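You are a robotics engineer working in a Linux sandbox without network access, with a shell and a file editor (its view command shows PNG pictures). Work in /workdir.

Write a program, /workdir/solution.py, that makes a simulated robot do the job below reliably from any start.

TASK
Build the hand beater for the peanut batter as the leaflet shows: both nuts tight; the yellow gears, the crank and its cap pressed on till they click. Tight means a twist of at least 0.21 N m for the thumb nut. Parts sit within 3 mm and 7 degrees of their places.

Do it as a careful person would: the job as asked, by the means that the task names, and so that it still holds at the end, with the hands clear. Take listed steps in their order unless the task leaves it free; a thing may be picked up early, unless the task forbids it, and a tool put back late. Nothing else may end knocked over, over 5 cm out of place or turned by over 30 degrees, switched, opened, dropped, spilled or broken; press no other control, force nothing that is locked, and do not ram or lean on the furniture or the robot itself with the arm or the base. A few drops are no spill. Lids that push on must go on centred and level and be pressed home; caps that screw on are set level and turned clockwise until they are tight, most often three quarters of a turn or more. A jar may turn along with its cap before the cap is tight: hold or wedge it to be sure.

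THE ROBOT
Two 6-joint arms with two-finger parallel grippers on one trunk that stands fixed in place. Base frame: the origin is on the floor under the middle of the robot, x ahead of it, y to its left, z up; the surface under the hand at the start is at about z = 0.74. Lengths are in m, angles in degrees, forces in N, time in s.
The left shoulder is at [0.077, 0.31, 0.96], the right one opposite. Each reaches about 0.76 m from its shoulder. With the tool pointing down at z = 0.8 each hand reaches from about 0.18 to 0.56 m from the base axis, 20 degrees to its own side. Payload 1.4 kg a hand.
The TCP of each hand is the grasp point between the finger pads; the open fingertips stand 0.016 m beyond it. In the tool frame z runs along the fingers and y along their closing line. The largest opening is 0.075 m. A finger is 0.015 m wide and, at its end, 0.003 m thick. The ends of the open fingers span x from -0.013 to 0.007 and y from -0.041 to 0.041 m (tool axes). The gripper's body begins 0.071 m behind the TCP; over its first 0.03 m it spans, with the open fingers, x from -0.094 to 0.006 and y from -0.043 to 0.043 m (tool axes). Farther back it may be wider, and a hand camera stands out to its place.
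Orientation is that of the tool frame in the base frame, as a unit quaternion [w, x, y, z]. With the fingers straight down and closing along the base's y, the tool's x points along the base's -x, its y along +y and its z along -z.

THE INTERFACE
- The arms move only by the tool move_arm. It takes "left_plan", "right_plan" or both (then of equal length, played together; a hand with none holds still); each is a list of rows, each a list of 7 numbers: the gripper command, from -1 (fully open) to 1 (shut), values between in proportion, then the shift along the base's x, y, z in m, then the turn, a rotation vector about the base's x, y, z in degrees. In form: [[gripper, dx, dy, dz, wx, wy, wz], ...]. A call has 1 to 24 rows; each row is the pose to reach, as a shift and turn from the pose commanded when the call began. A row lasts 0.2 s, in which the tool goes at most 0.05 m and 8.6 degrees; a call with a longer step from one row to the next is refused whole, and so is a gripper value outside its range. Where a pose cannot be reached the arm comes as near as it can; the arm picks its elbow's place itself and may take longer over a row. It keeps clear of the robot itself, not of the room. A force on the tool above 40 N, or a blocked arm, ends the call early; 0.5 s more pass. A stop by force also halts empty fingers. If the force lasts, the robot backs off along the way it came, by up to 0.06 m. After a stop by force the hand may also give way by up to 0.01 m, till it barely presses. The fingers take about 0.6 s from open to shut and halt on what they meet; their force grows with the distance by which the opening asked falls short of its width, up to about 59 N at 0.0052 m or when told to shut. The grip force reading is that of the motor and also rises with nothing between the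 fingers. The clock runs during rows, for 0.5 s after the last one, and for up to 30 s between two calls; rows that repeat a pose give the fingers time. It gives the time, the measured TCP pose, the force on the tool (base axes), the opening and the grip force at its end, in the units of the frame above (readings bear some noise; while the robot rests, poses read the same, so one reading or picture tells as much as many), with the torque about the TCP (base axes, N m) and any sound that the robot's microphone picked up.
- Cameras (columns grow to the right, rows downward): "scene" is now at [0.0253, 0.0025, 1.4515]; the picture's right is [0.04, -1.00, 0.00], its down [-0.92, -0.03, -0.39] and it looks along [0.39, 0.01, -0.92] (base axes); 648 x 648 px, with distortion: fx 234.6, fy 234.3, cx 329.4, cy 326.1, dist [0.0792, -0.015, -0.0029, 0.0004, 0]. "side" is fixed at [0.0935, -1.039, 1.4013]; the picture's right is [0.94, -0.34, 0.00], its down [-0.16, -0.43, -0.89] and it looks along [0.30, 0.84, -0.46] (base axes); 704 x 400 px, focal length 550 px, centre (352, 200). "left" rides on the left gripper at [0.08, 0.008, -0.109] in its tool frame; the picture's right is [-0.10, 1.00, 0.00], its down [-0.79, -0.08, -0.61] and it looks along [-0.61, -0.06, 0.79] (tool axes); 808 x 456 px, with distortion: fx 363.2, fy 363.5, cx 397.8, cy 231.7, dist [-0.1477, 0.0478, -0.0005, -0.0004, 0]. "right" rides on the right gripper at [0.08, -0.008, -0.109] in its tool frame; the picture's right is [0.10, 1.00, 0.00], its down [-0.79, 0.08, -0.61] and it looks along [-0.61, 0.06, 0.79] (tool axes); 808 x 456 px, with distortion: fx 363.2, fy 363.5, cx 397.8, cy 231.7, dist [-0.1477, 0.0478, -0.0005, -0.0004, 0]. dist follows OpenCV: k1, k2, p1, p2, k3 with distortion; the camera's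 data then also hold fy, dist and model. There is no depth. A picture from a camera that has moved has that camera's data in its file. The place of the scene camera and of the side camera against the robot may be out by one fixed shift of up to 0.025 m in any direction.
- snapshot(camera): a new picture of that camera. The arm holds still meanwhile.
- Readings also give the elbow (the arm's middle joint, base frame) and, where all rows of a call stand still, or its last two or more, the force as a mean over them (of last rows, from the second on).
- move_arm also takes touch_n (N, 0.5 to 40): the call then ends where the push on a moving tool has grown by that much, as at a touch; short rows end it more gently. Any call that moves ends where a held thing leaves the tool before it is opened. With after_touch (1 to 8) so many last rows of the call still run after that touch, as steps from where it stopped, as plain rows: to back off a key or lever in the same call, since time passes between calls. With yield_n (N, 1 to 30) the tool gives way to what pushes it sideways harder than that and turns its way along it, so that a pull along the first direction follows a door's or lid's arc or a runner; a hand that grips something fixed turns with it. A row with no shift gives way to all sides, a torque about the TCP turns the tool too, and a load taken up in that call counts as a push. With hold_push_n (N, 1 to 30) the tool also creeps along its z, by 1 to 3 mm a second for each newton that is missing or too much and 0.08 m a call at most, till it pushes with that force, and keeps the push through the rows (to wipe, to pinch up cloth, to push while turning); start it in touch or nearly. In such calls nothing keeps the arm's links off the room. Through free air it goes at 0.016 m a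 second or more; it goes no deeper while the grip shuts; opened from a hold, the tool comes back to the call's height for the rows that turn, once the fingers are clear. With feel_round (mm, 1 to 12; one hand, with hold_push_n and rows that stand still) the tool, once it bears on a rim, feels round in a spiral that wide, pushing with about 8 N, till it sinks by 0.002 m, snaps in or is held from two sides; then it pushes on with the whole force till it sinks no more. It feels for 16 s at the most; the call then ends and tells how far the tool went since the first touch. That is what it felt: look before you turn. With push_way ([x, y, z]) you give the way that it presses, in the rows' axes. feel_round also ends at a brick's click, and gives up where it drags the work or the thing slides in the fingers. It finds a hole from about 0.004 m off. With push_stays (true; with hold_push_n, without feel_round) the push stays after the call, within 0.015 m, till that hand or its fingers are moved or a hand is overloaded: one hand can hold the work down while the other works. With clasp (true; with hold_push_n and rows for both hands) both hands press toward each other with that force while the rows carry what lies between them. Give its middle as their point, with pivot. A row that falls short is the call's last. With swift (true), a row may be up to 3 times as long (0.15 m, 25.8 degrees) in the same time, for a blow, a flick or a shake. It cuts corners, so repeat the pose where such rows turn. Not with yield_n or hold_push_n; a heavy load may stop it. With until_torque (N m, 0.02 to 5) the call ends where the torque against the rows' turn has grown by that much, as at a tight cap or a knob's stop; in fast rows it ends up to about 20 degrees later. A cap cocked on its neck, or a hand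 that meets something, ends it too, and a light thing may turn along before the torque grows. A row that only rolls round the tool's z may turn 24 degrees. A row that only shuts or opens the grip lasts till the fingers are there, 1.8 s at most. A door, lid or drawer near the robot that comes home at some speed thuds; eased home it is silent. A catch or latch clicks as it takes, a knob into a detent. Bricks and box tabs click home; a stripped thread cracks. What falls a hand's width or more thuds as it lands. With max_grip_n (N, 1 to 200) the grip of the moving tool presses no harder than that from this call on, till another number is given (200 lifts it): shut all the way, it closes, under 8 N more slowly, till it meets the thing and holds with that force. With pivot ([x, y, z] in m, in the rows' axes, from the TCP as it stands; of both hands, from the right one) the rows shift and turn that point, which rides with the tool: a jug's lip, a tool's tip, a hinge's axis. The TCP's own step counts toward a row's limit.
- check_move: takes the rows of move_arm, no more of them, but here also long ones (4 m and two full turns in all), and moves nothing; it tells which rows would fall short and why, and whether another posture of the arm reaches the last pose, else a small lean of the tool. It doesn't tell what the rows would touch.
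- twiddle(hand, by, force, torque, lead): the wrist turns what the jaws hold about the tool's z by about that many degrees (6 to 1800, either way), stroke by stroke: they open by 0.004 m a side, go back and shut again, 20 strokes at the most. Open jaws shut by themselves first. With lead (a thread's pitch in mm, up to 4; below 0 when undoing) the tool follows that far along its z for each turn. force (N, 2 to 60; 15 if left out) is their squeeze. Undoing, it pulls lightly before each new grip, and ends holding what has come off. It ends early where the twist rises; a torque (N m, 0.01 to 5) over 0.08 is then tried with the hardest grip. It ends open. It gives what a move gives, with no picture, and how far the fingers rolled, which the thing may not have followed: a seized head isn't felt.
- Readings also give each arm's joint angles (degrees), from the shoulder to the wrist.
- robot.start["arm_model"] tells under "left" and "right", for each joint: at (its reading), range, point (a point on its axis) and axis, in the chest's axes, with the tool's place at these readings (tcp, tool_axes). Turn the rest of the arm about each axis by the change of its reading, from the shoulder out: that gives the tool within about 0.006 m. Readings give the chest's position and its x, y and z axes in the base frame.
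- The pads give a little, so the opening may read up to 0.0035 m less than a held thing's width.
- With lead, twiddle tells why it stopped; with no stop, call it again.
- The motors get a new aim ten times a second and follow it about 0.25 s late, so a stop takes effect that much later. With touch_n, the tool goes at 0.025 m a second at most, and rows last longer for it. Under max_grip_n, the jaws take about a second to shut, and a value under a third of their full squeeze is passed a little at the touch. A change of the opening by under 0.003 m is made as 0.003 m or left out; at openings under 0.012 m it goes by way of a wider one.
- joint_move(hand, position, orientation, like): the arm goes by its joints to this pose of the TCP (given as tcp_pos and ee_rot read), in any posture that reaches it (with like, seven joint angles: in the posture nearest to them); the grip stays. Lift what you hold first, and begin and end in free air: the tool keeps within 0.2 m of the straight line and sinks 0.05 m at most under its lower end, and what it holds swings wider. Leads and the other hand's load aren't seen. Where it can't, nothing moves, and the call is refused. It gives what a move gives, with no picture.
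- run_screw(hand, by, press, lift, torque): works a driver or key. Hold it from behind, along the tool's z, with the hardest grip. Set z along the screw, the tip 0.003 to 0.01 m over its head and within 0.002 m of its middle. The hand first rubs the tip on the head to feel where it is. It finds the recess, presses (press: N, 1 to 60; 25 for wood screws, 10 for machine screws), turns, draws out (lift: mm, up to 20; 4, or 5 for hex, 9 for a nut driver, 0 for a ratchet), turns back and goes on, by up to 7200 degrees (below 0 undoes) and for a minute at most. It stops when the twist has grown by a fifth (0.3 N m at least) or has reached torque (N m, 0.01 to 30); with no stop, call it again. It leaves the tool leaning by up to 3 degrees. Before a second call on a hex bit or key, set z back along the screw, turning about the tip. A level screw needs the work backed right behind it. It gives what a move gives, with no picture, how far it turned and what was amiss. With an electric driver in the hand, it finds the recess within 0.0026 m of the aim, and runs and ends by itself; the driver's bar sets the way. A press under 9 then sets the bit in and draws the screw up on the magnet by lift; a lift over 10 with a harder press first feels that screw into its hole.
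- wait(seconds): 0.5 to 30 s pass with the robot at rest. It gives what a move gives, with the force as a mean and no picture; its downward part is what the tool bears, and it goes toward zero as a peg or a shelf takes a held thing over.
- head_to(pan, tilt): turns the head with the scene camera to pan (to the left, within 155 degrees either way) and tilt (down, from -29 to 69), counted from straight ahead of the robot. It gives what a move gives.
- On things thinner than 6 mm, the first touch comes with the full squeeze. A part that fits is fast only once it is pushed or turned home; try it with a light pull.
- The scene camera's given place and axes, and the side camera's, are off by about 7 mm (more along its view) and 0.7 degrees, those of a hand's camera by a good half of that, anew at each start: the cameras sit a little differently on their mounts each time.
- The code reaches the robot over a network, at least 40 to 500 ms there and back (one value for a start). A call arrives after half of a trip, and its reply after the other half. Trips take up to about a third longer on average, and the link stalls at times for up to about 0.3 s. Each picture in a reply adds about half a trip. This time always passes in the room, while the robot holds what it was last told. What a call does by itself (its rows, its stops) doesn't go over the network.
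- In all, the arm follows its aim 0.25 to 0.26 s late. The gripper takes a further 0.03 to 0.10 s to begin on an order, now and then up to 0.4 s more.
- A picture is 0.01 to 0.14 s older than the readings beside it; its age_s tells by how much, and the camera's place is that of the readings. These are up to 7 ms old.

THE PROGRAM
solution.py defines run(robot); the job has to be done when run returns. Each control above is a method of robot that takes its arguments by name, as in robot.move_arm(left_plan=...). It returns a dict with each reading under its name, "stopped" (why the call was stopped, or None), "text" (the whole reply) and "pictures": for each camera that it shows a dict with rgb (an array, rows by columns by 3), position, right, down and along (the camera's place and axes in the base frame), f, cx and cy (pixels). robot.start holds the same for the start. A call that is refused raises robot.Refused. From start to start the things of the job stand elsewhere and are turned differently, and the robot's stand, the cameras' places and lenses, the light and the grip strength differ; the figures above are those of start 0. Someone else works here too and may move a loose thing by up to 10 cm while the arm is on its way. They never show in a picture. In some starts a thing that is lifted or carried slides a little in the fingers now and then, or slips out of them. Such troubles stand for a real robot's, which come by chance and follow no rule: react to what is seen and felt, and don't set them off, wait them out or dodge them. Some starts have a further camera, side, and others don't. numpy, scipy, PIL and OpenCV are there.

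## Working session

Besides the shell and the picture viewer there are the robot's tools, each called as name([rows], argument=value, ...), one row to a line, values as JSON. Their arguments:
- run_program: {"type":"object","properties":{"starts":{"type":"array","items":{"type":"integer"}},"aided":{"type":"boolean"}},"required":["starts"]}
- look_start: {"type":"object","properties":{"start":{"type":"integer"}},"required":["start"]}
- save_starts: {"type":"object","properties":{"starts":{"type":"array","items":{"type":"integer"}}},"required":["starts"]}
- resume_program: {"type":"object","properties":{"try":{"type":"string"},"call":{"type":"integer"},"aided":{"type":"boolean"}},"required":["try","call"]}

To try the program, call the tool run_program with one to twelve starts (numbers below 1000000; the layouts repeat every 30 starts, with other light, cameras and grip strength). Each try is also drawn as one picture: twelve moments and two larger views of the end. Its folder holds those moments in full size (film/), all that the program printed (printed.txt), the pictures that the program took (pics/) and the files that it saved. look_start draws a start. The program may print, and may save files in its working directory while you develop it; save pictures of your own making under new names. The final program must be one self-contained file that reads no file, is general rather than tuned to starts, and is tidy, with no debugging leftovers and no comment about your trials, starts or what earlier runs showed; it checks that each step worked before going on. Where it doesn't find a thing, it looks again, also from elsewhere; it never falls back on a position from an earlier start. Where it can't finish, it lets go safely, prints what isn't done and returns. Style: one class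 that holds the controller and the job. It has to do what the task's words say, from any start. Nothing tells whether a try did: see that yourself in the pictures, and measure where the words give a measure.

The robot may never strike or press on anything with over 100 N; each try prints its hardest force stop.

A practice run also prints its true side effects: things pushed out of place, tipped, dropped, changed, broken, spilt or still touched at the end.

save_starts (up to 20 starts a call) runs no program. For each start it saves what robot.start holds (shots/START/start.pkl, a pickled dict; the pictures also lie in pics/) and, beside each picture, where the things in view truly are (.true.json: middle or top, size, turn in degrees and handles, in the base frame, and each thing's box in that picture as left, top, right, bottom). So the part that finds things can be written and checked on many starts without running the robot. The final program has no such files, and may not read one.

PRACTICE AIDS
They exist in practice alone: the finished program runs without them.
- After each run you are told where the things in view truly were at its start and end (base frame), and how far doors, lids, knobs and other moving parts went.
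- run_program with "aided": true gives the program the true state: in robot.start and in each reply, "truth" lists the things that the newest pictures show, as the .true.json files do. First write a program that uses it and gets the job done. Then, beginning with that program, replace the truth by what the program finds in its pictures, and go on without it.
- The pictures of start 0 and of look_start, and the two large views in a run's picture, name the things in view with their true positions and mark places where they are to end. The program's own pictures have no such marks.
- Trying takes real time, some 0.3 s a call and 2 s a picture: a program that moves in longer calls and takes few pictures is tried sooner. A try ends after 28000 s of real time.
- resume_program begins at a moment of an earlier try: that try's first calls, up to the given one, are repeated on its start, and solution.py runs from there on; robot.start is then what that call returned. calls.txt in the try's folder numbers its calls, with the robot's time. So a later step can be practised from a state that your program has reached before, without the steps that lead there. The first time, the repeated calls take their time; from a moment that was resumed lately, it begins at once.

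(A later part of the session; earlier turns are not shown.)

run_program(starts=[60,61,62,63,64,65,66,67,68,69,77,86], aided=true)

```text
start 60: the program ran to its end; ended at 1171 s after 589 calls; force stops 0; side effects: none; picture: runs/025_start60/film.png
truly, at the start (base frame, m): beater stand middle [0.506, 0.018, 0.808], turned -82.0 degrees; beater bowl middle [0.412, 0.319, 0.778], turned -89.0 degrees; gear deck middle [0.608, -0.248, 0.771], turned -91.0 degrees; spacer sleeve middle [0.508, 0.215, 0.781], turned -89.0 degrees; beater whisk middle [0.598, 0.281, 0.795], turned -89.0 degrees; spacer sleeve middle [0.448, 0.215, 0.781], turned -89.0 degrees; beater whisk middle [0.598, 0.216, 0.795], turned -89.0 degrees; large gear middle [0.465, -0.182, 0.778], turned -91.0 degrees; gear bridge middle [0.533, -0.247, 0.767], turned -91.0 degrees; small gear middle [0.391, -0.171, 0.758], turned -91.0 degrees; thumb nut middle [0.389, -0.311, 0.755], turned -91.0 degrees; small gear middle [0.39, -0.241, 0.758], turned -91.0 degrees; thumb nut middle [0.388, -0.371, 0.755], turned -91.0 degrees; beater crank middle [0.464, -0.29, 0.767], turned -91.0 degrees; hub cap middle [0.463, -0.372, 0.755], turned -91.0 degrees; whisk tray middle [0.487, 0.315, 0.778], turned -89.0 degrees
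truly, at the end (base frame, m): beater stand middle [0.505, 0.018, 0.808], turned -82.0 degrees; beater bowl middle [0.506, 0.018, 0.782], turned -135.0 degrees; gear deck middle [0.504, 0.018, 0.831], turned -82.0 degrees; spacer sleeve middle [0.495, 0.098, 0.785], turned -145.0 degrees; beater whisk middle [0.509, -0.019, 0.805], turned -119.0 degrees; spacer sleeve middle [0.516, -0.061, 0.785], turned -135.0 degrees; beater whisk middle [0.499, 0.055, 0.805], turned -93.0 degrees; large gear middle [0.505, 0.018, 0.856], turned -84.0 degrees; gear bridge middle [0.506, 0.017, 0.845], turned -83.0 degrees; small gear middle [0.509, -0.019, 0.846], turned -82.0 degrees; thumb nut middle [0.516, -0.061, 0.871], turned -92.0 degrees; small gear middle [0.499, 0.055, 0.846], turned -52.0 degrees; thumb nut middle [0.495, 0.097, 0.871], turned -70.0 degrees; beater crank middle [0.508, -0.005, 0.894], turned -82.0 degrees; hub cap middle [0.505, 0.018, 0.9], turned -31.0 degrees; whisk tray middle [0.487, 0.315, 0.778], turned -90.0 degrees
real 2640 cpu 169 calls 589 pics 164

start 61: the program ran to its end; ended at 1435 s after 634 calls; force stops 0; side effects: none; picture: runs/025_start61/film.png
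truly, at the start (base frame, m): beater stand middle [0.474, 0.078, 0.808], turned -85.0 degrees; beater bowl middle [0.371, 0.372, 0.778], turned -88.0 degrees; gear deck middle [0.555, -0.19, 0.771], turned -90.0 degrees; spacer sleeve middle [0.469, 0.27, 0.781], turned -88.0 degrees; beater whisk middle [0.557, 0.338, 0.795], turned -88.0 degrees; spacer sleeve middle [0.409, 0.268, 0.781], turned -88.0 degrees; beater whisk middle [0.559, 0.273, 0.795], turned -88.0 degrees; large gear middle [0.412, -0.125, 0.778], turned -90.0 degrees; gear bridge middle [0.48, -0.19, 0.767], turned -90.0 degrees; small gear middle [0.337, -0.115, 0.758], turned -90.0 degrees; thumb nut middle [0.337, -0.255, 0.755], turned -90.0 degrees; small gear middle [0.337, -0.185, 0.758], turned -90.0 degrees; thumb nut middle [0.337, -0.315, 0.755], turned -90.0 degrees; beater crank middle [0.412, -0.233, 0.767], turned -90.0 degrees; hub cap middle [0.412, -0.315, 0.755], turned -90.0 degrees; whisk tray middle [0.446, 0.37, 0.778], turned -88.0 degrees
truly, at the end (base frame, m): beater stand middle [0.473, 0.077, 0.808], turned -86.0 degrees; beater bowl middle [0.474, 0.077, 0.782], turned -119.0 degrees; gear deck middle [0.473, 0.077, 0.831], turned -86.0 degrees; spacer sleeve middle [0.468, 0.157, 0.785], turned -162.0 degrees; beater whisk middle [0.476, 0.04, 0.805], turned -118.0 degrees; spacer sleeve middle [0.479, -0.002, 0.785], turned -148.0 degrees; beater whisk middle [0.47, 0.114, 0.805], turned -118.0 degrees; large gear middle [0.474, 0.076, 0.857], turned -67.0 degrees; gear bridge middle [0.474, 0.077, 0.845], turned -86.0 degrees; small gear middle [0.476, 0.04, 0.846], turned -85.0 degrees; thumb nut middle [0.467, 0.157, 0.871], turned -73.0 degrees;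 small gear middle [0.47, 0.114, 0.846], turned -84.0 degrees; thumb nut middle [0.48, -0.002, 0.871], turned -87.0 degrees; beater crank middle [0.475, 0.053, 0.894], turned -86.0 degrees; hub cap middle [0.474, 0.076, 0.901], turned -45.0 degrees; whisk tray middle [0.445, 0.37, 0.778], turned -88.0 degrees
real 3094 cpu 210 calls 634 pics 191

start 62: the program ran to its end; ended at 1222 s after 653 calls; force stops 0; side effects: none; picture: runs/025_start62/film.png
truly, at the start (base frame, m): beater stand middle [0.488, 0.082, 0.808], turned -95.0 degrees; beater bowl middle [0.418, 0.376, 0.778], turned -88.0 degrees; gear deck middle [0.607, -0.192, 0.771], turned -90.0 degrees; spacer sleeve middle [0.515, 0.274, 0.781], turned -88.0 degrees; beater whisk middle [0.604, 0.341, 0.795], turned -88.0 degrees; spacer sleeve middle [0.455, 0.272, 0.781], turned -88.0 degrees; beater whisk middle [0.605, 0.276, 0.795], turned -88.0 degrees; large gear middle [0.464, -0.126, 0.778], turned -90.0 degrees; gear bridge middle [0.532, -0.192, 0.767], turned -90.0 degrees; small gear middle [0.389, -0.116, 0.758], turned -90.0 degrees; thumb nut middle [0.388, -0.256, 0.755], turned -90.0 degrees; small gear middle [0.389, -0.186, 0.758], turned -90.0 degrees; thumb nut middle [0.388, -0.316, 0.755], turned -90.0 degrees; beater crank middle [0.463, -0.235, 0.767], turned -90.0 degrees; hub cap middle [0.463, -0.316, 0.755], turned -90.0 degrees; whisk tray middle [0.493, 0.373, 0.778], turned -88.0 degrees
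truly, at the end (base frame, m): beater stand middle [0.487, 0.081, 0.808], turned -95.0 degrees; beater bowl middle [0.488, 0.081, 0.782], turned -133.0 degrees; gear deck middle [0.487, 0.081, 0.831], turned -95.0 degrees; spacer sleeve middle [0.494, 0.161, 0.785], turned -102.0 degrees; beater whisk middle [0.483, 0.044, 0.805], turned -121.0 degrees; spacer sleeve middle [0.48, 0.002, 0.785], turned -148.0 degrees; beater whisk middle [0.49, 0.119, 0.805], turned -103.0 degrees; large gear middle [0.487, 0.08, 0.857], turned -77.0 degrees; gear bridge middle [0.487, 0.081, 0.845], turned -95.0 degrees; small gear middle [0.483, 0.044, 0.846], turned -65.0 degrees; thumb nut middle [0.494, 0.161, 0.871], turned -65.0 degrees; small gear middle [0.49, 0.119, 0.846], turned -65.0 degrees; thumb nut middle [0.48, 0.002, 0.871], turned -85.0 degrees; beater crank middle [0.485, 0.057, 0.894], turned -95.0 degrees; hub cap middle [0.487, 0.08, 0.9], turned -45.0 degrees; whisk tray middle [0.492, 0.373, 0.778], turned -89.0 degrees
real 2809 cpu 174 calls 653 pics 174

start 63: the program ran to its end; ended at 1047 s after 597 calls; force stops 0; side effects: none; picture: runs/025_start63/film.png
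truly, at the start (base frame, m): beater stand middle [0.459, 0.072, 0.808], turned -91.0 degrees; beater bowl middle [0.376, 0.357, 0.778], turned -90.0 degrees; gear deck middle [0.56, -0.198, 0.771], turned -90.0 degrees; spacer sleeve middle [0.471, 0.253, 0.781], turned -90.0 degrees; beater whisk middle [0.561, 0.318, 0.795], turned -90.0 degrees; spacer sleeve middle [0.411, 0.252, 0.781], turned -90.0 degrees; beater whisk middle [0.561, 0.253, 0.795], turned -90.0 degrees; large gear middle [0.417, -0.134, 0.778], turned -90.0 degrees; gear bridge middle [0.485, -0.198, 0.767], turned -90.0 degrees; small gear middle [0.342, -0.124, 0.758], turned -90.0 degrees; thumb nut middle [0.343, -0.264, 0.755], turned -90.0 degrees; small gear middle [0.342, -0.194, 0.758], turned -90.0 degrees; thumb nut middle [0.343, -0.324, 0.755], turned -90.0 degrees; beater crank middle [0.418, -0.242, 0.767], turned -90.0 degrees; hub cap middle [0.418, -0.324, 0.755], turned -90.0 degrees; whisk tray middle [0.451, 0.353, 0.778], turned -90.0 degrees
truly, at the end (base frame, m): beater stand middle [0.459, 0.071, 0.808], turned -91.0 degrees; beater bowl middle [0.46, 0.072, 0.782], turned -134.0 degrees; gear deck middle [0.459, 0.071, 0.831], turned -91.0 degrees; spacer sleeve middle [0.46, 0.152, 0.785], turned -164.0 degrees; beater whisk middle [0.458, 0.034, 0.805], turned -150.0 degrees; spacer sleeve middle [0.458, -0.008, 0.785], turned -166.0 degrees; beater whisk middle [0.459, 0.109, 0.805], turned -121.0 degrees; large gear middle [0.459, 0.071, 0.857], turned -71.0 degrees; gear bridge middle [0.459, 0.071, 0.845], turned -91.0 degrees; small gear middle [0.459, 0.109, 0.846], turned -63.0 degrees; thumb nut middle [0.46, 0.151, 0.871], turned -63.0 degrees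; small gear middle [0.458, 0.034, 0.846], turned -61.0 degrees; thumb nut middle [0.458, -0.009, 0.871], turned -86.0 degrees; beater crank middle [0.458, 0.047, 0.894], turned -91.0 degrees; hub cap middle [0.459, 0.07, 0.901], turned -44.0 degrees; whisk tray middle [0.451, 0.353, 0.778], turned -90.0 degrees
real 2549 cpu 169 calls 597 pics 164

start 64: the program ran to its end; ended at 1206 s after 612 calls; force stops 0; side effects: none; picture: runs/025_start64/film.png
truly, at the start (base frame, m): beater stand middle [0.463, 0.064, 0.808], turned -81.0 degrees; beater bowl middle [0.366, 0.388, 0.778], turned -93.0 degrees; gear deck middle [0.561, -0.197, 0.771], turned -90.0 degrees; spacer sleeve middle [0.456, 0.279, 0.781], turned -93.0 degrees; beater whisk middle [0.549, 0.34, 0.795], turned -93.0 degrees; spacer sleeve middle [0.396, 0.282, 0.781], turned -93.0 degrees; beater whisk middle [0.545, 0.275, 0.795], turned -93.0 degrees; large gear middle [0.418, -0.132, 0.778], turned -90.0 degrees; gear bridge middle [0.486, -0.197, 0.767], turned -90.0 degrees; small gear middle [0.343, -0.122, 0.758], turned -90.0 degrees; thumb nut middle [0.343, -0.262, 0.755], turned -90.0 degrees; small gear middle [0.343, -0.192, 0.758], turned -90.0 degrees; thumb nut middle [0.343, -0.322, 0.755], turned -90.0 degrees; beater crank middle [0.418, -0.241, 0.767], turned -90.0 degrees; hub cap middle [0.418, -0.322, 0.755], turned -90.0 degrees; whisk tray middle [0.44, 0.38, 0.778], turned -93.0 degrees
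truly, at the end (base frame, m): beater stand middle [0.462, 0.064, 0.808], turned -81.0 degrees; beater bowl middle [0.462, 0.064, 0.782], turned -106.0 degrees; gear deck middle [0.462, 0.063, 0.831], turned -82.0 degrees; spacer sleeve middle [0.45, 0.143, 0.785], turned -168.0 degrees; beater whisk middle [0.457, 0.1, 0.805], turned -106.0 degrees; spacer sleeve middle [0.473, -0.015, 0.785], turned -152.0 degrees; beater whisk middle [0.466, 0.027, 0.805], turned -123.0 degrees; large gear middle [0.462, 0.063, 0.857], turned -85.0 degrees; gear bridge middle [0.462, 0.063, 0.845], turned -82.0 degrees; small gear middle [0.466, 0.027, 0.846], turned -81.0 degrees; thumb nut middle [0.45, 0.143, 0.871], turned -71.0 degrees; small gear middle [0.457, 0.1, 0.846], turned -51.0 degrees; thumb nut middle [0.474, -0.015, 0.871], turned -84.0 degrees; beater crank middle [0.465, 0.039, 0.894], turned -82.0 degrees; hub cap middle [0.462, 0.062, 0.901], turned -45.0 degrees; whisk tray middle [0.44, 0.38, 0.778], turned -93.0 degrees
real 2681 cpu 177 calls 612 pics 182

start 65: the program ran to its end; ended at 1126 s after 651 calls; force stops 0; side effects: none; picture: runs/025_start65/film.png
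truly, at the start (base frame, m): beater stand middle [0.498, 0.076, 0.808], turned -94.0 degrees; beater bowl middle [0.424, 0.391, 0.778], turned -89.0 degrees; gear deck middle [0.604, -0.206, 0.771], turned -93.0 degrees; spacer sleeve middle [0.521, 0.288, 0.781], turned -89.0 degrees; beater whisk middle [0.61, 0.355, 0.795], turned -89.0 degrees; spacer sleeve middle [0.461, 0.286, 0.781], turned -89.0 degrees; beater whisk middle [0.611, 0.29, 0.795], turned -89.0 degrees; large gear middle [0.465, -0.133, 0.778], turned -93.0 degrees; gear bridge middle [0.529, -0.202, 0.767], turned -93.0 degrees; small gear middle [0.391, -0.119, 0.758], turned -93.0 degrees; thumb nut middle [0.383, -0.258, 0.755], turned -93.0 degrees; small gear middle [0.387, -0.188, 0.758], turned -93.0 degrees; thumb nut middle [0.379, -0.318, 0.755], turned -93.0 degrees; beater crank middle [0.459, -0.241, 0.767], turned -93.0 degrees; hub cap middle [0.454, -0.323, 0.755], turned -93.0 degrees; gear tray middle [0.495, -0.22, 0.749], turned -93.0 degrees
truly, at the end (base frame, m): beater stand middle [0.497, 0.075, 0.808], turned -95.0 degrees; beater bowl middle [0.497, 0.075, 0.782], turned -147.0 degrees; gear deck middle [0.497, 0.075, 0.831], turned -95.0 degrees; spacer sleeve middle [0.504, 0.155, 0.785], turned -104.0 degrees; beater whisk middle [0.493, 0.037, 0.805], turned -118.0 degrees; spacer sleeve middle [0.489, -0.004, 0.785], turned -149.0 degrees; beater whisk middle [0.5, 0.113, 0.805], turned -104.0 degrees; large gear middle [0.497, 0.074, 0.857], turned -78.0 degrees; gear bridge middle [0.497, 0.075, 0.845], turned -95.0 degrees; small gear middle [0.493, 0.037, 0.846], turned -64.0 degrees; thumb nut middle [0.49, -0.005, 0.871], turned -82.0 degrees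; small gear middle [0.5, 0.113, 0.846], turned -65.0 degrees; thumb nut middle [0.504, 0.155, 0.871], turned -70.0 degrees; beater crank middle [0.495, 0.051, 0.894], turned -95.0 degrees; hub cap middle [0.497, 0.074, 0.901], turned -49.0 degrees; gear tray middle [0.495, -0.22, 0.749], turned -93.0 degrees
real 2765 cpu 177 calls 651 pics 180

start 66: the program ran to its end; ended at 1185 s after 580 calls; force stops 0; side effects: none; picture: runs/025_start66/film.png
truly, at the start (base frame, m): beater stand middle [0.46, 0.094, 0.808], turned -84.0 degrees; beater bowl middle [0.372, 0.365, 0.778], turned -90.0 degrees; gear deck middle [0.555, -0.19, 0.771], turned -90.0 degrees; spacer sleeve middle [0.467, 0.26, 0.781], turned -90.0 degrees; beater whisk middle [0.557, 0.325, 0.795], turned -90.0 degrees; spacer sleeve middle [0.407, 0.26, 0.781], turned -90.0 degrees; beater whisk middle [0.557, 0.26, 0.795], turned -90.0 degrees; large gear middle [0.412, -0.125, 0.778], turned -90.0 degrees; gear bridge middle [0.48, -0.19, 0.767], turned -90.0 degrees; small gear middle [0.337, -0.115, 0.758], turned -90.0 degrees; thumb nut middle [0.337, -0.255, 0.755], turned -90.0 degrees; small gear middle [0.337, -0.185, 0.758], turned -90.0 degrees; thumb nut middle [0.337, -0.315, 0.755], turned -90.0 degrees; beater crank middle [0.412, -0.233, 0.767], turned -90.0 degrees; hub cap middle [0.412, -0.315, 0.755], turned -90.0 degrees; whisk tray middle [0.447, 0.36, 0.778], turned -90.0 degrees
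truly, at the end (base frame, m): beater stand middle [0.459, 0.094, 0.808], turned -84.0 degrees; beater bowl middle [0.46, 0.094, 0.782], turned -119.0 degrees; gear deck middle [0.459, 0.095, 0.831], turned -84.0 degrees; spacer sleeve middle [0.451, 0.174, 0.785], turned -166.0 degrees; beater whisk middle [0.455, 0.133, 0.805], turned -104.0 degrees; spacer sleeve middle [0.468, 0.015, 0.785], turned -167.0 degrees; beater whisk middle [0.462, 0.057, 0.805], turned -120.0 degrees; large gear middle [0.459, 0.094, 0.857], turned -86.0 degrees; gear bridge middle [0.46, 0.094, 0.845], turned -84.0 degrees; small gear middle [0.462, 0.057, 0.846], turned -85.0 degrees; thumb nut middle [0.451, 0.174, 0.871], turned -76.0 degrees; small gear middle [0.455, 0.133, 0.846], turned -55.0 degrees; thumb nut middle [0.468, 0.015, 0.871], turned -78.0 degrees; beater crank middle [0.46, 0.07, 0.894], turned -86.0 degrees; hub cap middle [0.459, 0.093, 0.901], turned -45.0 degrees; whisk tray middle [0.447, 0.36, 0.778], turned -90.0 degrees
real 2637 cpu 171 calls 580 pics 171

start 67: the program ran to its end; ended at 1102 s after 594 calls; force stops 0; side effects: none; picture: runs/025_start67/film.png
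truly, at the start (base frame, m): beater stand middle [0.486, 0.039, 0.808], turned -91.0 degrees; beater bowl middle [0.423, 0.343, 0.778], turned -93.0 degrees; gear deck middle [0.603, -0.261, 0.771], turned -94.0 degrees; spacer sleeve middle [0.513, 0.234, 0.781], turned -93.0 degrees; beater whisk middle [0.606, 0.295, 0.795], turned -93.0 degrees; spacer sleeve middle [0.454, 0.237, 0.781], turned -93.0 degrees; beater whisk middle [0.603, 0.23, 0.795], turned -93.0 degrees; large gear middle [0.465, -0.187, 0.778], turned -94.0 degrees; gear bridge middle [0.528, -0.256, 0.767], turned -94.0 degrees; small gear middle [0.391, -0.171, 0.758], turned -94.0 degrees; thumb nut middle [0.381, -0.311, 0.755], turned -94.0 degrees; small gear middle [0.386, -0.241, 0.758], turned -94.0 degrees; thumb nut middle [0.377, -0.371, 0.755], turned -94.0 degrees; beater crank middle [0.457, -0.295, 0.767], turned -94.0 degrees; hub cap middle [0.452, -0.376, 0.755], turned -94.0 degrees; whisk tray middle [0.498, 0.335, 0.778], turned -93.0 degrees
truly, at the end (base frame, m): beater stand middle [0.486, 0.038, 0.808], turned -91.0 degrees; beater bowl middle [0.487, 0.039, 0.782], turned -142.0 degrees; gear deck middle [0.485, 0.038, 0.831], turned -91.0 degrees; spacer sleeve middle [0.487, 0.119, 0.785], turned -151.0 degrees; beater whisk middle [0.485, 0.001, 0.805], turned -158.0 degrees; spacer sleeve middle [0.483, -0.041, 0.785], turned -138.0 degrees; beater whisk middle [0.486, 0.077, 0.805], turned -124.0 degrees; large gear middle [0.485, 0.038, 0.857], turned -72.0 degrees; gear bridge middle [0.486, 0.038, 0.845], turned -92.0 degrees; small gear middle [0.485, 0.001, 0.846], turned -90.0 degrees; thumb nut middle [0.484, -0.042, 0.871], turned -89.0 degrees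; small gear middle [0.486, 0.077, 0.846], turned -61.0 degrees; thumb nut middle [0.487, 0.118, 0.871], turned -66.0 degrees; beater crank middle [0.485, 0.014, 0.894], turned -91.0 degrees; hub cap middle [0.485, 0.037, 0.9], turned -32.0 degrees; gear tray middle [0.494, -0.274, 0.749], turned -94.0 degrees
real 2688 cpu 167 calls 594 pics 175

start 68: the program ran to its end; ended at 1187 s after 571 calls; force stops 0; side effects: none; picture: runs/025_start68/film.png
truly, at the start (base frame, m): beater stand middle [0.467, 0.077, 0.808], turned -83.0 degrees; beater bowl middle [0.369, 0.346, 0.778], turned -90.0 degrees; gear deck middle [0.558, -0.201, 0.771], turned -92.0 degrees; spacer sleeve middle [0.464, 0.241, 0.781], turned -90.0 degrees; beater whisk middle [0.554, 0.306, 0.795], turned -90.0 degrees; spacer sleeve middle [0.404, 0.241, 0.781], turned -90.0 degrees; beater whisk middle [0.554, 0.241, 0.795], turned -90.0 degrees; large gear middle [0.417, -0.132, 0.778], turned -92.0 degrees; gear bridge middle [0.483, -0.199, 0.767], turned -92.0 degrees; small gear middle [0.342, -0.12, 0.758], turned -92.0 degrees; thumb nut middle [0.339, -0.26, 0.755], turned -92.0 degrees; small gear middle [0.341, -0.19, 0.758], turned -92.0 degrees; thumb nut middle [0.337, -0.32, 0.755], turned -92.0 degrees; beater crank middle [0.414, -0.24, 0.767], turned -92.0 degrees; hub cap middle [0.412, -0.322, 0.755], turned -92.0 degrees; whisk tray middle [0.444, 0.341, 0.778], turned -90.0 degrees
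truly, at the end (base frame, m): beater stand middle [0.466, 0.077, 0.808], turned -83.0 degrees; beater bowl middle [0.466, 0.078, 0.782], turned -118.0 degrees; gear deck middle [0.466, 0.078, 0.831], turned -84.0 degrees; spacer sleeve middle [0.458, 0.157, 0.785], turned -149.0 degrees; beater whisk middle [0.462, 0.116, 0.805], turned -105.0 degrees; spacer sleeve middle [0.476, -0.002, 0.785], turned -148.0 degrees; beater whisk middle [0.47, 0.041, 0.805], turned -119.0 degrees; large gear middle [0.466, 0.077, 0.857], turned -84.0 degrees; gear bridge middle [0.467, 0.077, 0.845], turned -84.0 degrees; small gear middle [0.47, 0.041, 0.846], turned -83.0 degrees; thumb nut middle [0.475, -0.002, 0.871], turned -80.0 degrees; small gear middle [0.462, 0.116, 0.846], turned -53.0 degrees; thumb nut middle [0.457, 0.157, 0.871], turned -75.0 degrees; beater crank middle [0.47, 0.053, 0.894], turned -83.0 degrees; hub cap middle [0.467, 0.076, 0.901], turned -46.0 degrees; whisk tray middle [0.444, 0.341, 0.778], turned -90.0 degrees
real 2661 cpu 179 calls 571 pics 166

start 69: the program ran to its end; ended at 1055 s after 606 calls; force stops 0; side effects: none; picture: runs/025_start69/film.png
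truly, at the start (base frame, m): beater stand middle [0.504, 0.038, 0.808], turned -81.0 degrees; beater bowl middle [0.422, 0.315, 0.778], turned -90.0 degrees; gear deck middle [0.605, -0.24, 0.771], turned -90.0 degrees; spacer sleeve middle [0.517, 0.21, 0.781], turned -90.0 degrees; beater whisk middle [0.607, 0.275, 0.795], turned -90.0 degrees; spacer sleeve middle [0.457, 0.21, 0.781], turned -90.0 degrees; beater whisk middle [0.607, 0.21, 0.795], turned -90.0 degrees; large gear middle [0.462, -0.175, 0.778], turned -90.0 degrees; gear bridge middle [0.53, -0.24, 0.767], turned -90.0 degrees; small gear middle [0.387, -0.165, 0.758], turned -90.0 degrees; thumb nut middle [0.387, -0.305, 0.755], turned -90.0 degrees; small gear middle [0.387, -0.235, 0.758], turned -90.0 degrees; thumb nut middle [0.387, -0.365, 0.755], turned -90.0 degrees; beater crank middle [0.462, -0.283, 0.767], turned -90.0 degrees; hub cap middle [0.462, -0.365, 0.755], turned -90.0 degrees; whisk tray middle [0.497, 0.31, 0.778], turned -90.0 degrees
truly, at the end (base frame, m): beater stand middle [0.503, 0.037, 0.808], turned -81.0 degrees; beater bowl middle [0.504, 0.037, 0.782], turned -120.0 degrees; gear deck middle [0.503, 0.037, 0.831], turned -81.0 degrees; spacer sleeve middle [0.491, 0.116, 0.785], turned -148.0 degrees; beater whisk middle [0.508, 0.0, 0.805], turned -118.0 degrees; spacer sleeve middle [0.516, -0.042, 0.785], turned -136.0 degrees; beater whisk middle [0.497, 0.074, 0.805], turned -89.0 degrees; large gear middle [0.503, 0.036, 0.857], turned -83.0 degrees; gear bridge middle [0.504, 0.037, 0.845], turned -81.0 degrees; small gear middle [0.497, 0.074, 0.846], turned -52.0 degrees; thumb nut middle [0.491, 0.116, 0.871], turned -70.0 degrees; small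 gear middle [0.508, 0.0, 0.846], turned -81.0 degrees; thumb nut middle [0.516, -0.042, 0.871], turned -84.0 degrees; beater crank middle [0.508, 0.013, 0.894], turned -80.0 degrees; hub cap middle [0.504, 0.035, 0.901], turned -30.0 degrees; whisk tray middle [0.496, 0.31, 0.778], turned -90.0 degrees
real 2567 cpu 170 calls 606 pics 168

start 77: the program ran to its end; ended at 1090 s after 607 calls; force stops 0; side effects: none; picture: runs/025_start77/film.png
truly, at the start (base frame, m): beater stand middle [0.507, 0.073, 0.808], turned -75.0 degrees; beater bowl middle [0.412, 0.375, 0.778], turned -91.0 degrees; gear deck middle [0.605, -0.19, 0.771], turned -90.0 degrees; spacer sleeve middle [0.506, 0.269, 0.781], turned -91.0 degrees; beater whisk middle [0.597, 0.333, 0.795], turned -91.0 degrees; spacer sleeve middle [0.446, 0.27, 0.781], turned -91.0 degrees; beater whisk middle [0.596, 0.268, 0.795], turned -91.0 degrees; large gear middle [0.462, -0.125, 0.778], turned -90.0 degrees; gear bridge middle [0.53, -0.19, 0.767], turned -90.0 degrees; small gear middle [0.387, -0.115, 0.758], turned -90.0 degrees; thumb nut middle [0.387, -0.255, 0.755], turned -90.0 degrees; small gear middle [0.387, -0.185, 0.758], turned -90.0 degrees; thumb nut middle [0.387, -0.315, 0.755], turned -90.0 degrees; beater crank middle [0.462, -0.233, 0.767], turned -90.0 degrees; hub cap middle [0.462, -0.315, 0.755], turned -90.0 degrees; whisk tray middle [0.487, 0.369, 0.778], turned -91.0 degrees
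truly, at the end (base frame, m): beater stand middle [0.506, 0.072, 0.808], turned -76.0 degrees; beater bowl middle [0.507, 0.072, 0.782], turned -120.0 degrees; gear deck middle [0.506, 0.072, 0.831], turned -76.0 degrees; spacer sleeve middle [0.487, 0.15, 0.785], turned -151.0 degrees; beater whisk middle [0.515, 0.035, 0.805], turned -121.0 degrees; spacer sleeve middle [0.526, -0.005, 0.785], turned -151.0 degrees; beater whisk middle [0.497, 0.109, 0.805], turned -107.0 degrees; large gear middle [0.506, 0.071, 0.857], turned -80.0 degrees; gear bridge middle [0.507, 0.072, 0.845], turned -76.0 degrees; small gear middle [0.515, 0.035, 0.846], turned -76.0 degrees; thumb nut middle [0.487, 0.15, 0.871], turned -72.0 degrees; small gear middle [0.497, 0.109, 0.846], turned -46.0 degrees; thumb nut middle [0.526, -0.005, 0.871], turned -82.0 degrees; beater crank middle [0.513, 0.048, 0.894], turned -74.0 degrees; hub cap middle [0.507, 0.07, 0.9], turned -45.0 degrees; whisk tray middle [0.487, 0.369, 0.778], turned -91.0 degrees
real 2675 cpu 170 calls 607 pics 165

start 86: the program ran to its end; ended at 1438 s after 705 calls; force stops 0; side effects: none; picture: runs/025_start86/film.png
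truly, at the start (base frame, m): beater stand middle [0.506, 0.073, 0.808], turned -69.0 degrees; beater bowl middle [0.412, 0.361, 0.778], turned -86.0 degrees; gear deck middle [0.605, -0.19, 0.771], turned -90.0 degrees; spacer sleeve middle [0.515, 0.264, 0.781], turned -86.0 degrees; beater whisk middle [0.6, 0.336, 0.795], turned -86.0 degrees; spacer sleeve middle [0.456, 0.259, 0.781], turned -86.0 degrees; beater whisk middle [0.605, 0.271, 0.795], turned -86.0 degrees; large gear middle [0.462, -0.125, 0.778], turned -90.0 degrees; gear bridge middle [0.53, -0.19, 0.767], turned -90.0 degrees; small gear middle [0.387, -0.115, 0.758], turned -90.0 degrees; thumb nut middle [0.387, -0.255, 0.755], turned -90.0 degrees; small gear middle [0.387, -0.185, 0.758], turned -90.0 degrees; thumb nut middle [0.387, -0.315, 0.755], turned -90.0 degrees; beater crank middle [0.462, -0.233, 0.767], turned -90.0 degrees; hub cap middle [0.462, -0.315, 0.755], turned -90.0 degrees; whisk tray middle [0.488, 0.362, 0.778], turned -86.0 degrees
truly, at the end (base frame, m): beater stand middle [0.506, 0.073, 0.808], turned -69.0 degrees; beater bowl middle [0.506, 0.073, 0.782], turned -115.0 degrees; gear deck middle [0.506, 0.073, 0.831], turned -69.0 degrees; spacer sleeve middle [0.477, 0.147, 0.785], turned -142.0 degrees; beater whisk middle [0.52, 0.037, 0.805], turned -116.0 degrees; spacer sleeve middle [0.535, -0.001, 0.785], turned -130.0 degrees; beater whisk middle [0.492, 0.108, 0.805], turned -102.0 degrees; large gear middle [0.506, 0.074, 0.856], turned -68.0 degrees; gear bridge middle [0.532, -0.191, 0.761], turned -85.0 degrees; small gear middle [0.52, 0.037, 0.846], turned -100.0 degrees; thumb nut middle [0.387, -0.255, 0.755], turned -90.0 degrees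; small gear middle [0.492, 0.108, 0.846], turned -70.0 degrees; thumb nut middle [0.387, -0.315, 0.755], turned -90.0 degrees; beater crank middle [0.462, -0.233, 0.767], turned -90.0 degrees; hub cap middle [0.462, -0.315, 0.755], turned -90.0 degrees; whisk tray middle [0.487, 0.362, 0.778], turned -86.0 degrees
real 2201 cpu 431 calls 705 pics 343
```

```bash
cd /workdir && ls runs | tail -30 && grep -E "^  >|Setback|plan|CK|built|not done" runs/025_start86/out.txt | tail -80
```

```text
018_start40
018_start41
018_start43
018_start47
018_start50
018_start56
018_start59
019_start39
019_start40
019_start42
019_start47
019_start53
019_start56
020_start53
021_start53
022_start53
023_start53
024_start9
025_start60
025_start61
025_start62
025_start63
025_start64
025_start65
025_start66
025_start67
025_start68
025_start69
025_start77
025_start86
Setback: the bridge is no longer where it was seen
== CK setback call 378 clock 715.2 pics 161
   plan bridge right -2.37 [ 45. -17.  96. 112.]
  >400 confirm 0.28 true-est [-14.0 -16.8 -5.7] yaw -85.0/-84 tilt 85 z [5 36] 
  >402 confirm 0.20 true-est [-14.0 -16.3 -5.6] yaw -85.0/-84 tilt 85 z [5 36] 
  > forget bridge true-est [-14.0 -16.3 -5.6] yaw -85.0/-84 tilt 85 z [5 36] 
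Setback: the bridge is no longer where it was seen
== CK setback call 403 clock 768.5 pics 175
   plan bridge right -2.39 [ 45. -17.  96. 113.]
  >425 confirm 0.29 true-est [-14.2 -16.8 -5.7] yaw -85.0/-84 tilt 85 z [5 36] 
  >427 confirm 0.20 true-est [-14.0 -15.5 -5.6] yaw -85.0/-84 tilt 85 z [5 36] 
  > forget bridge true-est [-14.0 -15.5 -5.6] yaw -85.0/-84 tilt 85 z [5 36] 
Setback: the bridge is no longer where it was seen
== CK setback call 428 clock 822.6 pics 189
   plan bridge right -2.36 [ 45. -17.  96. 113.]
  >450 confirm 0.26 true-est [-14.5 -17.5 -5.6] yaw -85.0/-84 tilt 85 z [5 36] 
  >452 confirm 0.19 true-est [-14.3 -16.5 -5.6] yaw -85.0/-84 tilt 85 z [5 36] 
  > forget bridge true-est [-14.3 -16.5 -5.6] yaw -85.0/-84 tilt 85 z [5 36] 
Setback: the bridge is no longer where it was seen
== CK setback call 453 clock 876.7 pics 203
   plan bridge right -2.37 [ 45. -17.  96. 113.]
  >475 confirm 0.29 true-est [-14.8 -18.4 -5.7] yaw -85.0/-84 tilt 85 z [5 36] 
  >477 confirm 0.19 true-est [-14.7 -17.3 -5.7] yaw -85.0/-84 tilt 85 z [5 36] 
  > forget bridge true-est [-14.7 -17.3 -5.7] yaw -85.0/-84 tilt 85 z [5 36] 
Setback: the bridge is no longer where it was seen
== CK setback call 478 clock 933.3 pics 217
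   plan bridge right -2.39 [ 45. -17.  96. 113.]
  >500 confirm 0.29 true-est [-14.9 -18.6 -5.7] yaw -85.0/-84 tilt 85 z [5 36] 
  >502 confirm 0.19 true-est [-15.0 -16.8 -5.6] yaw -85.0/-84 tilt 85 z [5 36] 
  > forget bridge true-est [-15.0 -16.8 -5.6] yaw -85.0/-84 tilt 85 z [5 36] 
Setback: the bridge is no longer where it was seen
== CK setback call 503 clock 987.8 pics 231
   plan bridge right -2.35 [ 45. -17.  96. 113.]
  >525 confirm 0.28 true-est [-15.2 -19.4 -5.7] yaw -85.0/-84 tilt 85 z [5 36] 
  >527 confirm 0.20 true-est [-15.5 -18.9 -5.7] yaw -85.0/-84 tilt 85 z [5 36] 
  > forget bridge true-est [-15.5 -18.9 -5.7] yaw -85.0/-84 tilt 85 z [5 36] 
Setback: the bridge is no longer where it was seen
== CK setback call 528 clock 1042.0 pics 245
   plan bridge right -2.34 [ 45. -17.  96. 113.]
  >550 confirm 0.27 true-est [-15.5 -18.2 -5.7] yaw -85.0/-84 tilt 85 z [5 36] 
  >552 confirm 0.20 true-est [-15.3 -17.1 -5.7] yaw -85.0/-84 tilt 85 z [5 36] 
  > forget bridge true-est [-15.3 -17.1 -5.7] yaw -85.0/-84 tilt 85 z [5 36] 
Setback: the bridge is no longer where it was seen
== CK setback call 553 clock 1097.6 pics 259
   plan bridge right -2.34 [ 45. -17.  96. 113.]
  >575 confirm 0.29 true-est [-15.5 -19.6 -5.8] yaw -85.0/-84 tilt 85 z [5 36] 
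  >577 confirm 0.19 true-est [-15.4 -18.2 -5.7] yaw -85.0/-84 tilt 85 z [5 36] 
  > forget bridge true-est [-15.4 -18.2 -5.7] yaw -85.0/-84 tilt 85 z [5 36] 
Setback: the bridge is no longer where it was seen
== CK setback call 578 clock 1152.3 pics 273
   plan bridge right -2.32 [ 45. -17.  96. 113.]
  >600 confirm 0.27 true-est [-15.7 -19.6 -5.7] yaw -85.0/-84 tilt 85 z [5 36] 
  >602 confirm 0.20 true-est [-15.4 -19.4 -5.6] yaw -85.0/-84 tilt 85 z [5 36] 
  > forget bridge true-est [-15.4 -19.4 -5.6] yaw -85.0/-84 tilt 85 z [5 36] 
Setback: the bridge is no longer where it was seen
== CK setback call 603 clock 1208.0 pics 287
   plan bridge right -2.33 [ 45. -17.  96. 113.]
  >625 confirm 0.28 true-est [-15.9 -19.9 -5.7] yaw -85.0/-84 tilt 85 z [5 36] 
  >627 confirm 0.19 true-est [-15.7 -18.7 -5.6] yaw -85.0/-84 tilt 85 z [5 36] 
  > forget bridge true-est [-15.7 -18.7 -5.6] yaw -85.0/-84 tilt 85 z [5 36] 
Setback: the bridge is no longer where it was seen
== CK setback call 628 clock 1263.5 pics 301
   plan bridge right -2.33 [ 45. -17.  96. 113.]
  >650 confirm 0.30 true-est [-16.0 -21.2 -5.8] yaw -85.0/-84 tilt 85 z [5 36] 
  >652 confirm 0.20 true-est [-15.9 -19.5 -5.7] yaw -85.0/-84 tilt 85 z [5 36] 
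  > forget bridge true-est [-15.9 -19.5 -5.7] yaw -85.0/-84 tilt 85 z [5 36] 
Setback: the bridge is no longer where it was seen
== CK setback call 653 clock 1318.3 pics 315
   plan bridge right -2.32 [ 45. -17.  96. 113.]
  >675 confirm 0.29 true-est [-16.0 -21.1 -5.7] yaw -85.0/-84 tilt 85 z [5 36] 
  >677 confirm 0.20 true-est [-15.8 -20.4 -5.7] yaw -85.0/-84 tilt 85 z [5 36] 
  > forget bridge true-est [-15.8 -20.4 -5.7] yaw -85.0/-84 tilt 85 z [5 36] 
Setback: the bridge is no longer where it was seen
== CK setback call 678 clock 1375.3 pics 329
   plan bridge right -2.32 [ 45. -17.  96. 113.]
  >700 confirm 0.28 true-est [-16.3 -21.1 -5.8] yaw -85.0/-84 tilt 85 z [5 36] 
  >702 confirm 0.19 true-est [-16.1 -19.7 -5.7] yaw -85.0/-84 tilt 85 z [5 36] 
  > forget bridge true-est [-16.1 -19.7 -5.7] yaw -85.0/-84 tilt 85 z [5 36] 
Setback: the bridge is no longer where it was seen
== CK setback call 703 clock 1430.8 pics 343
```

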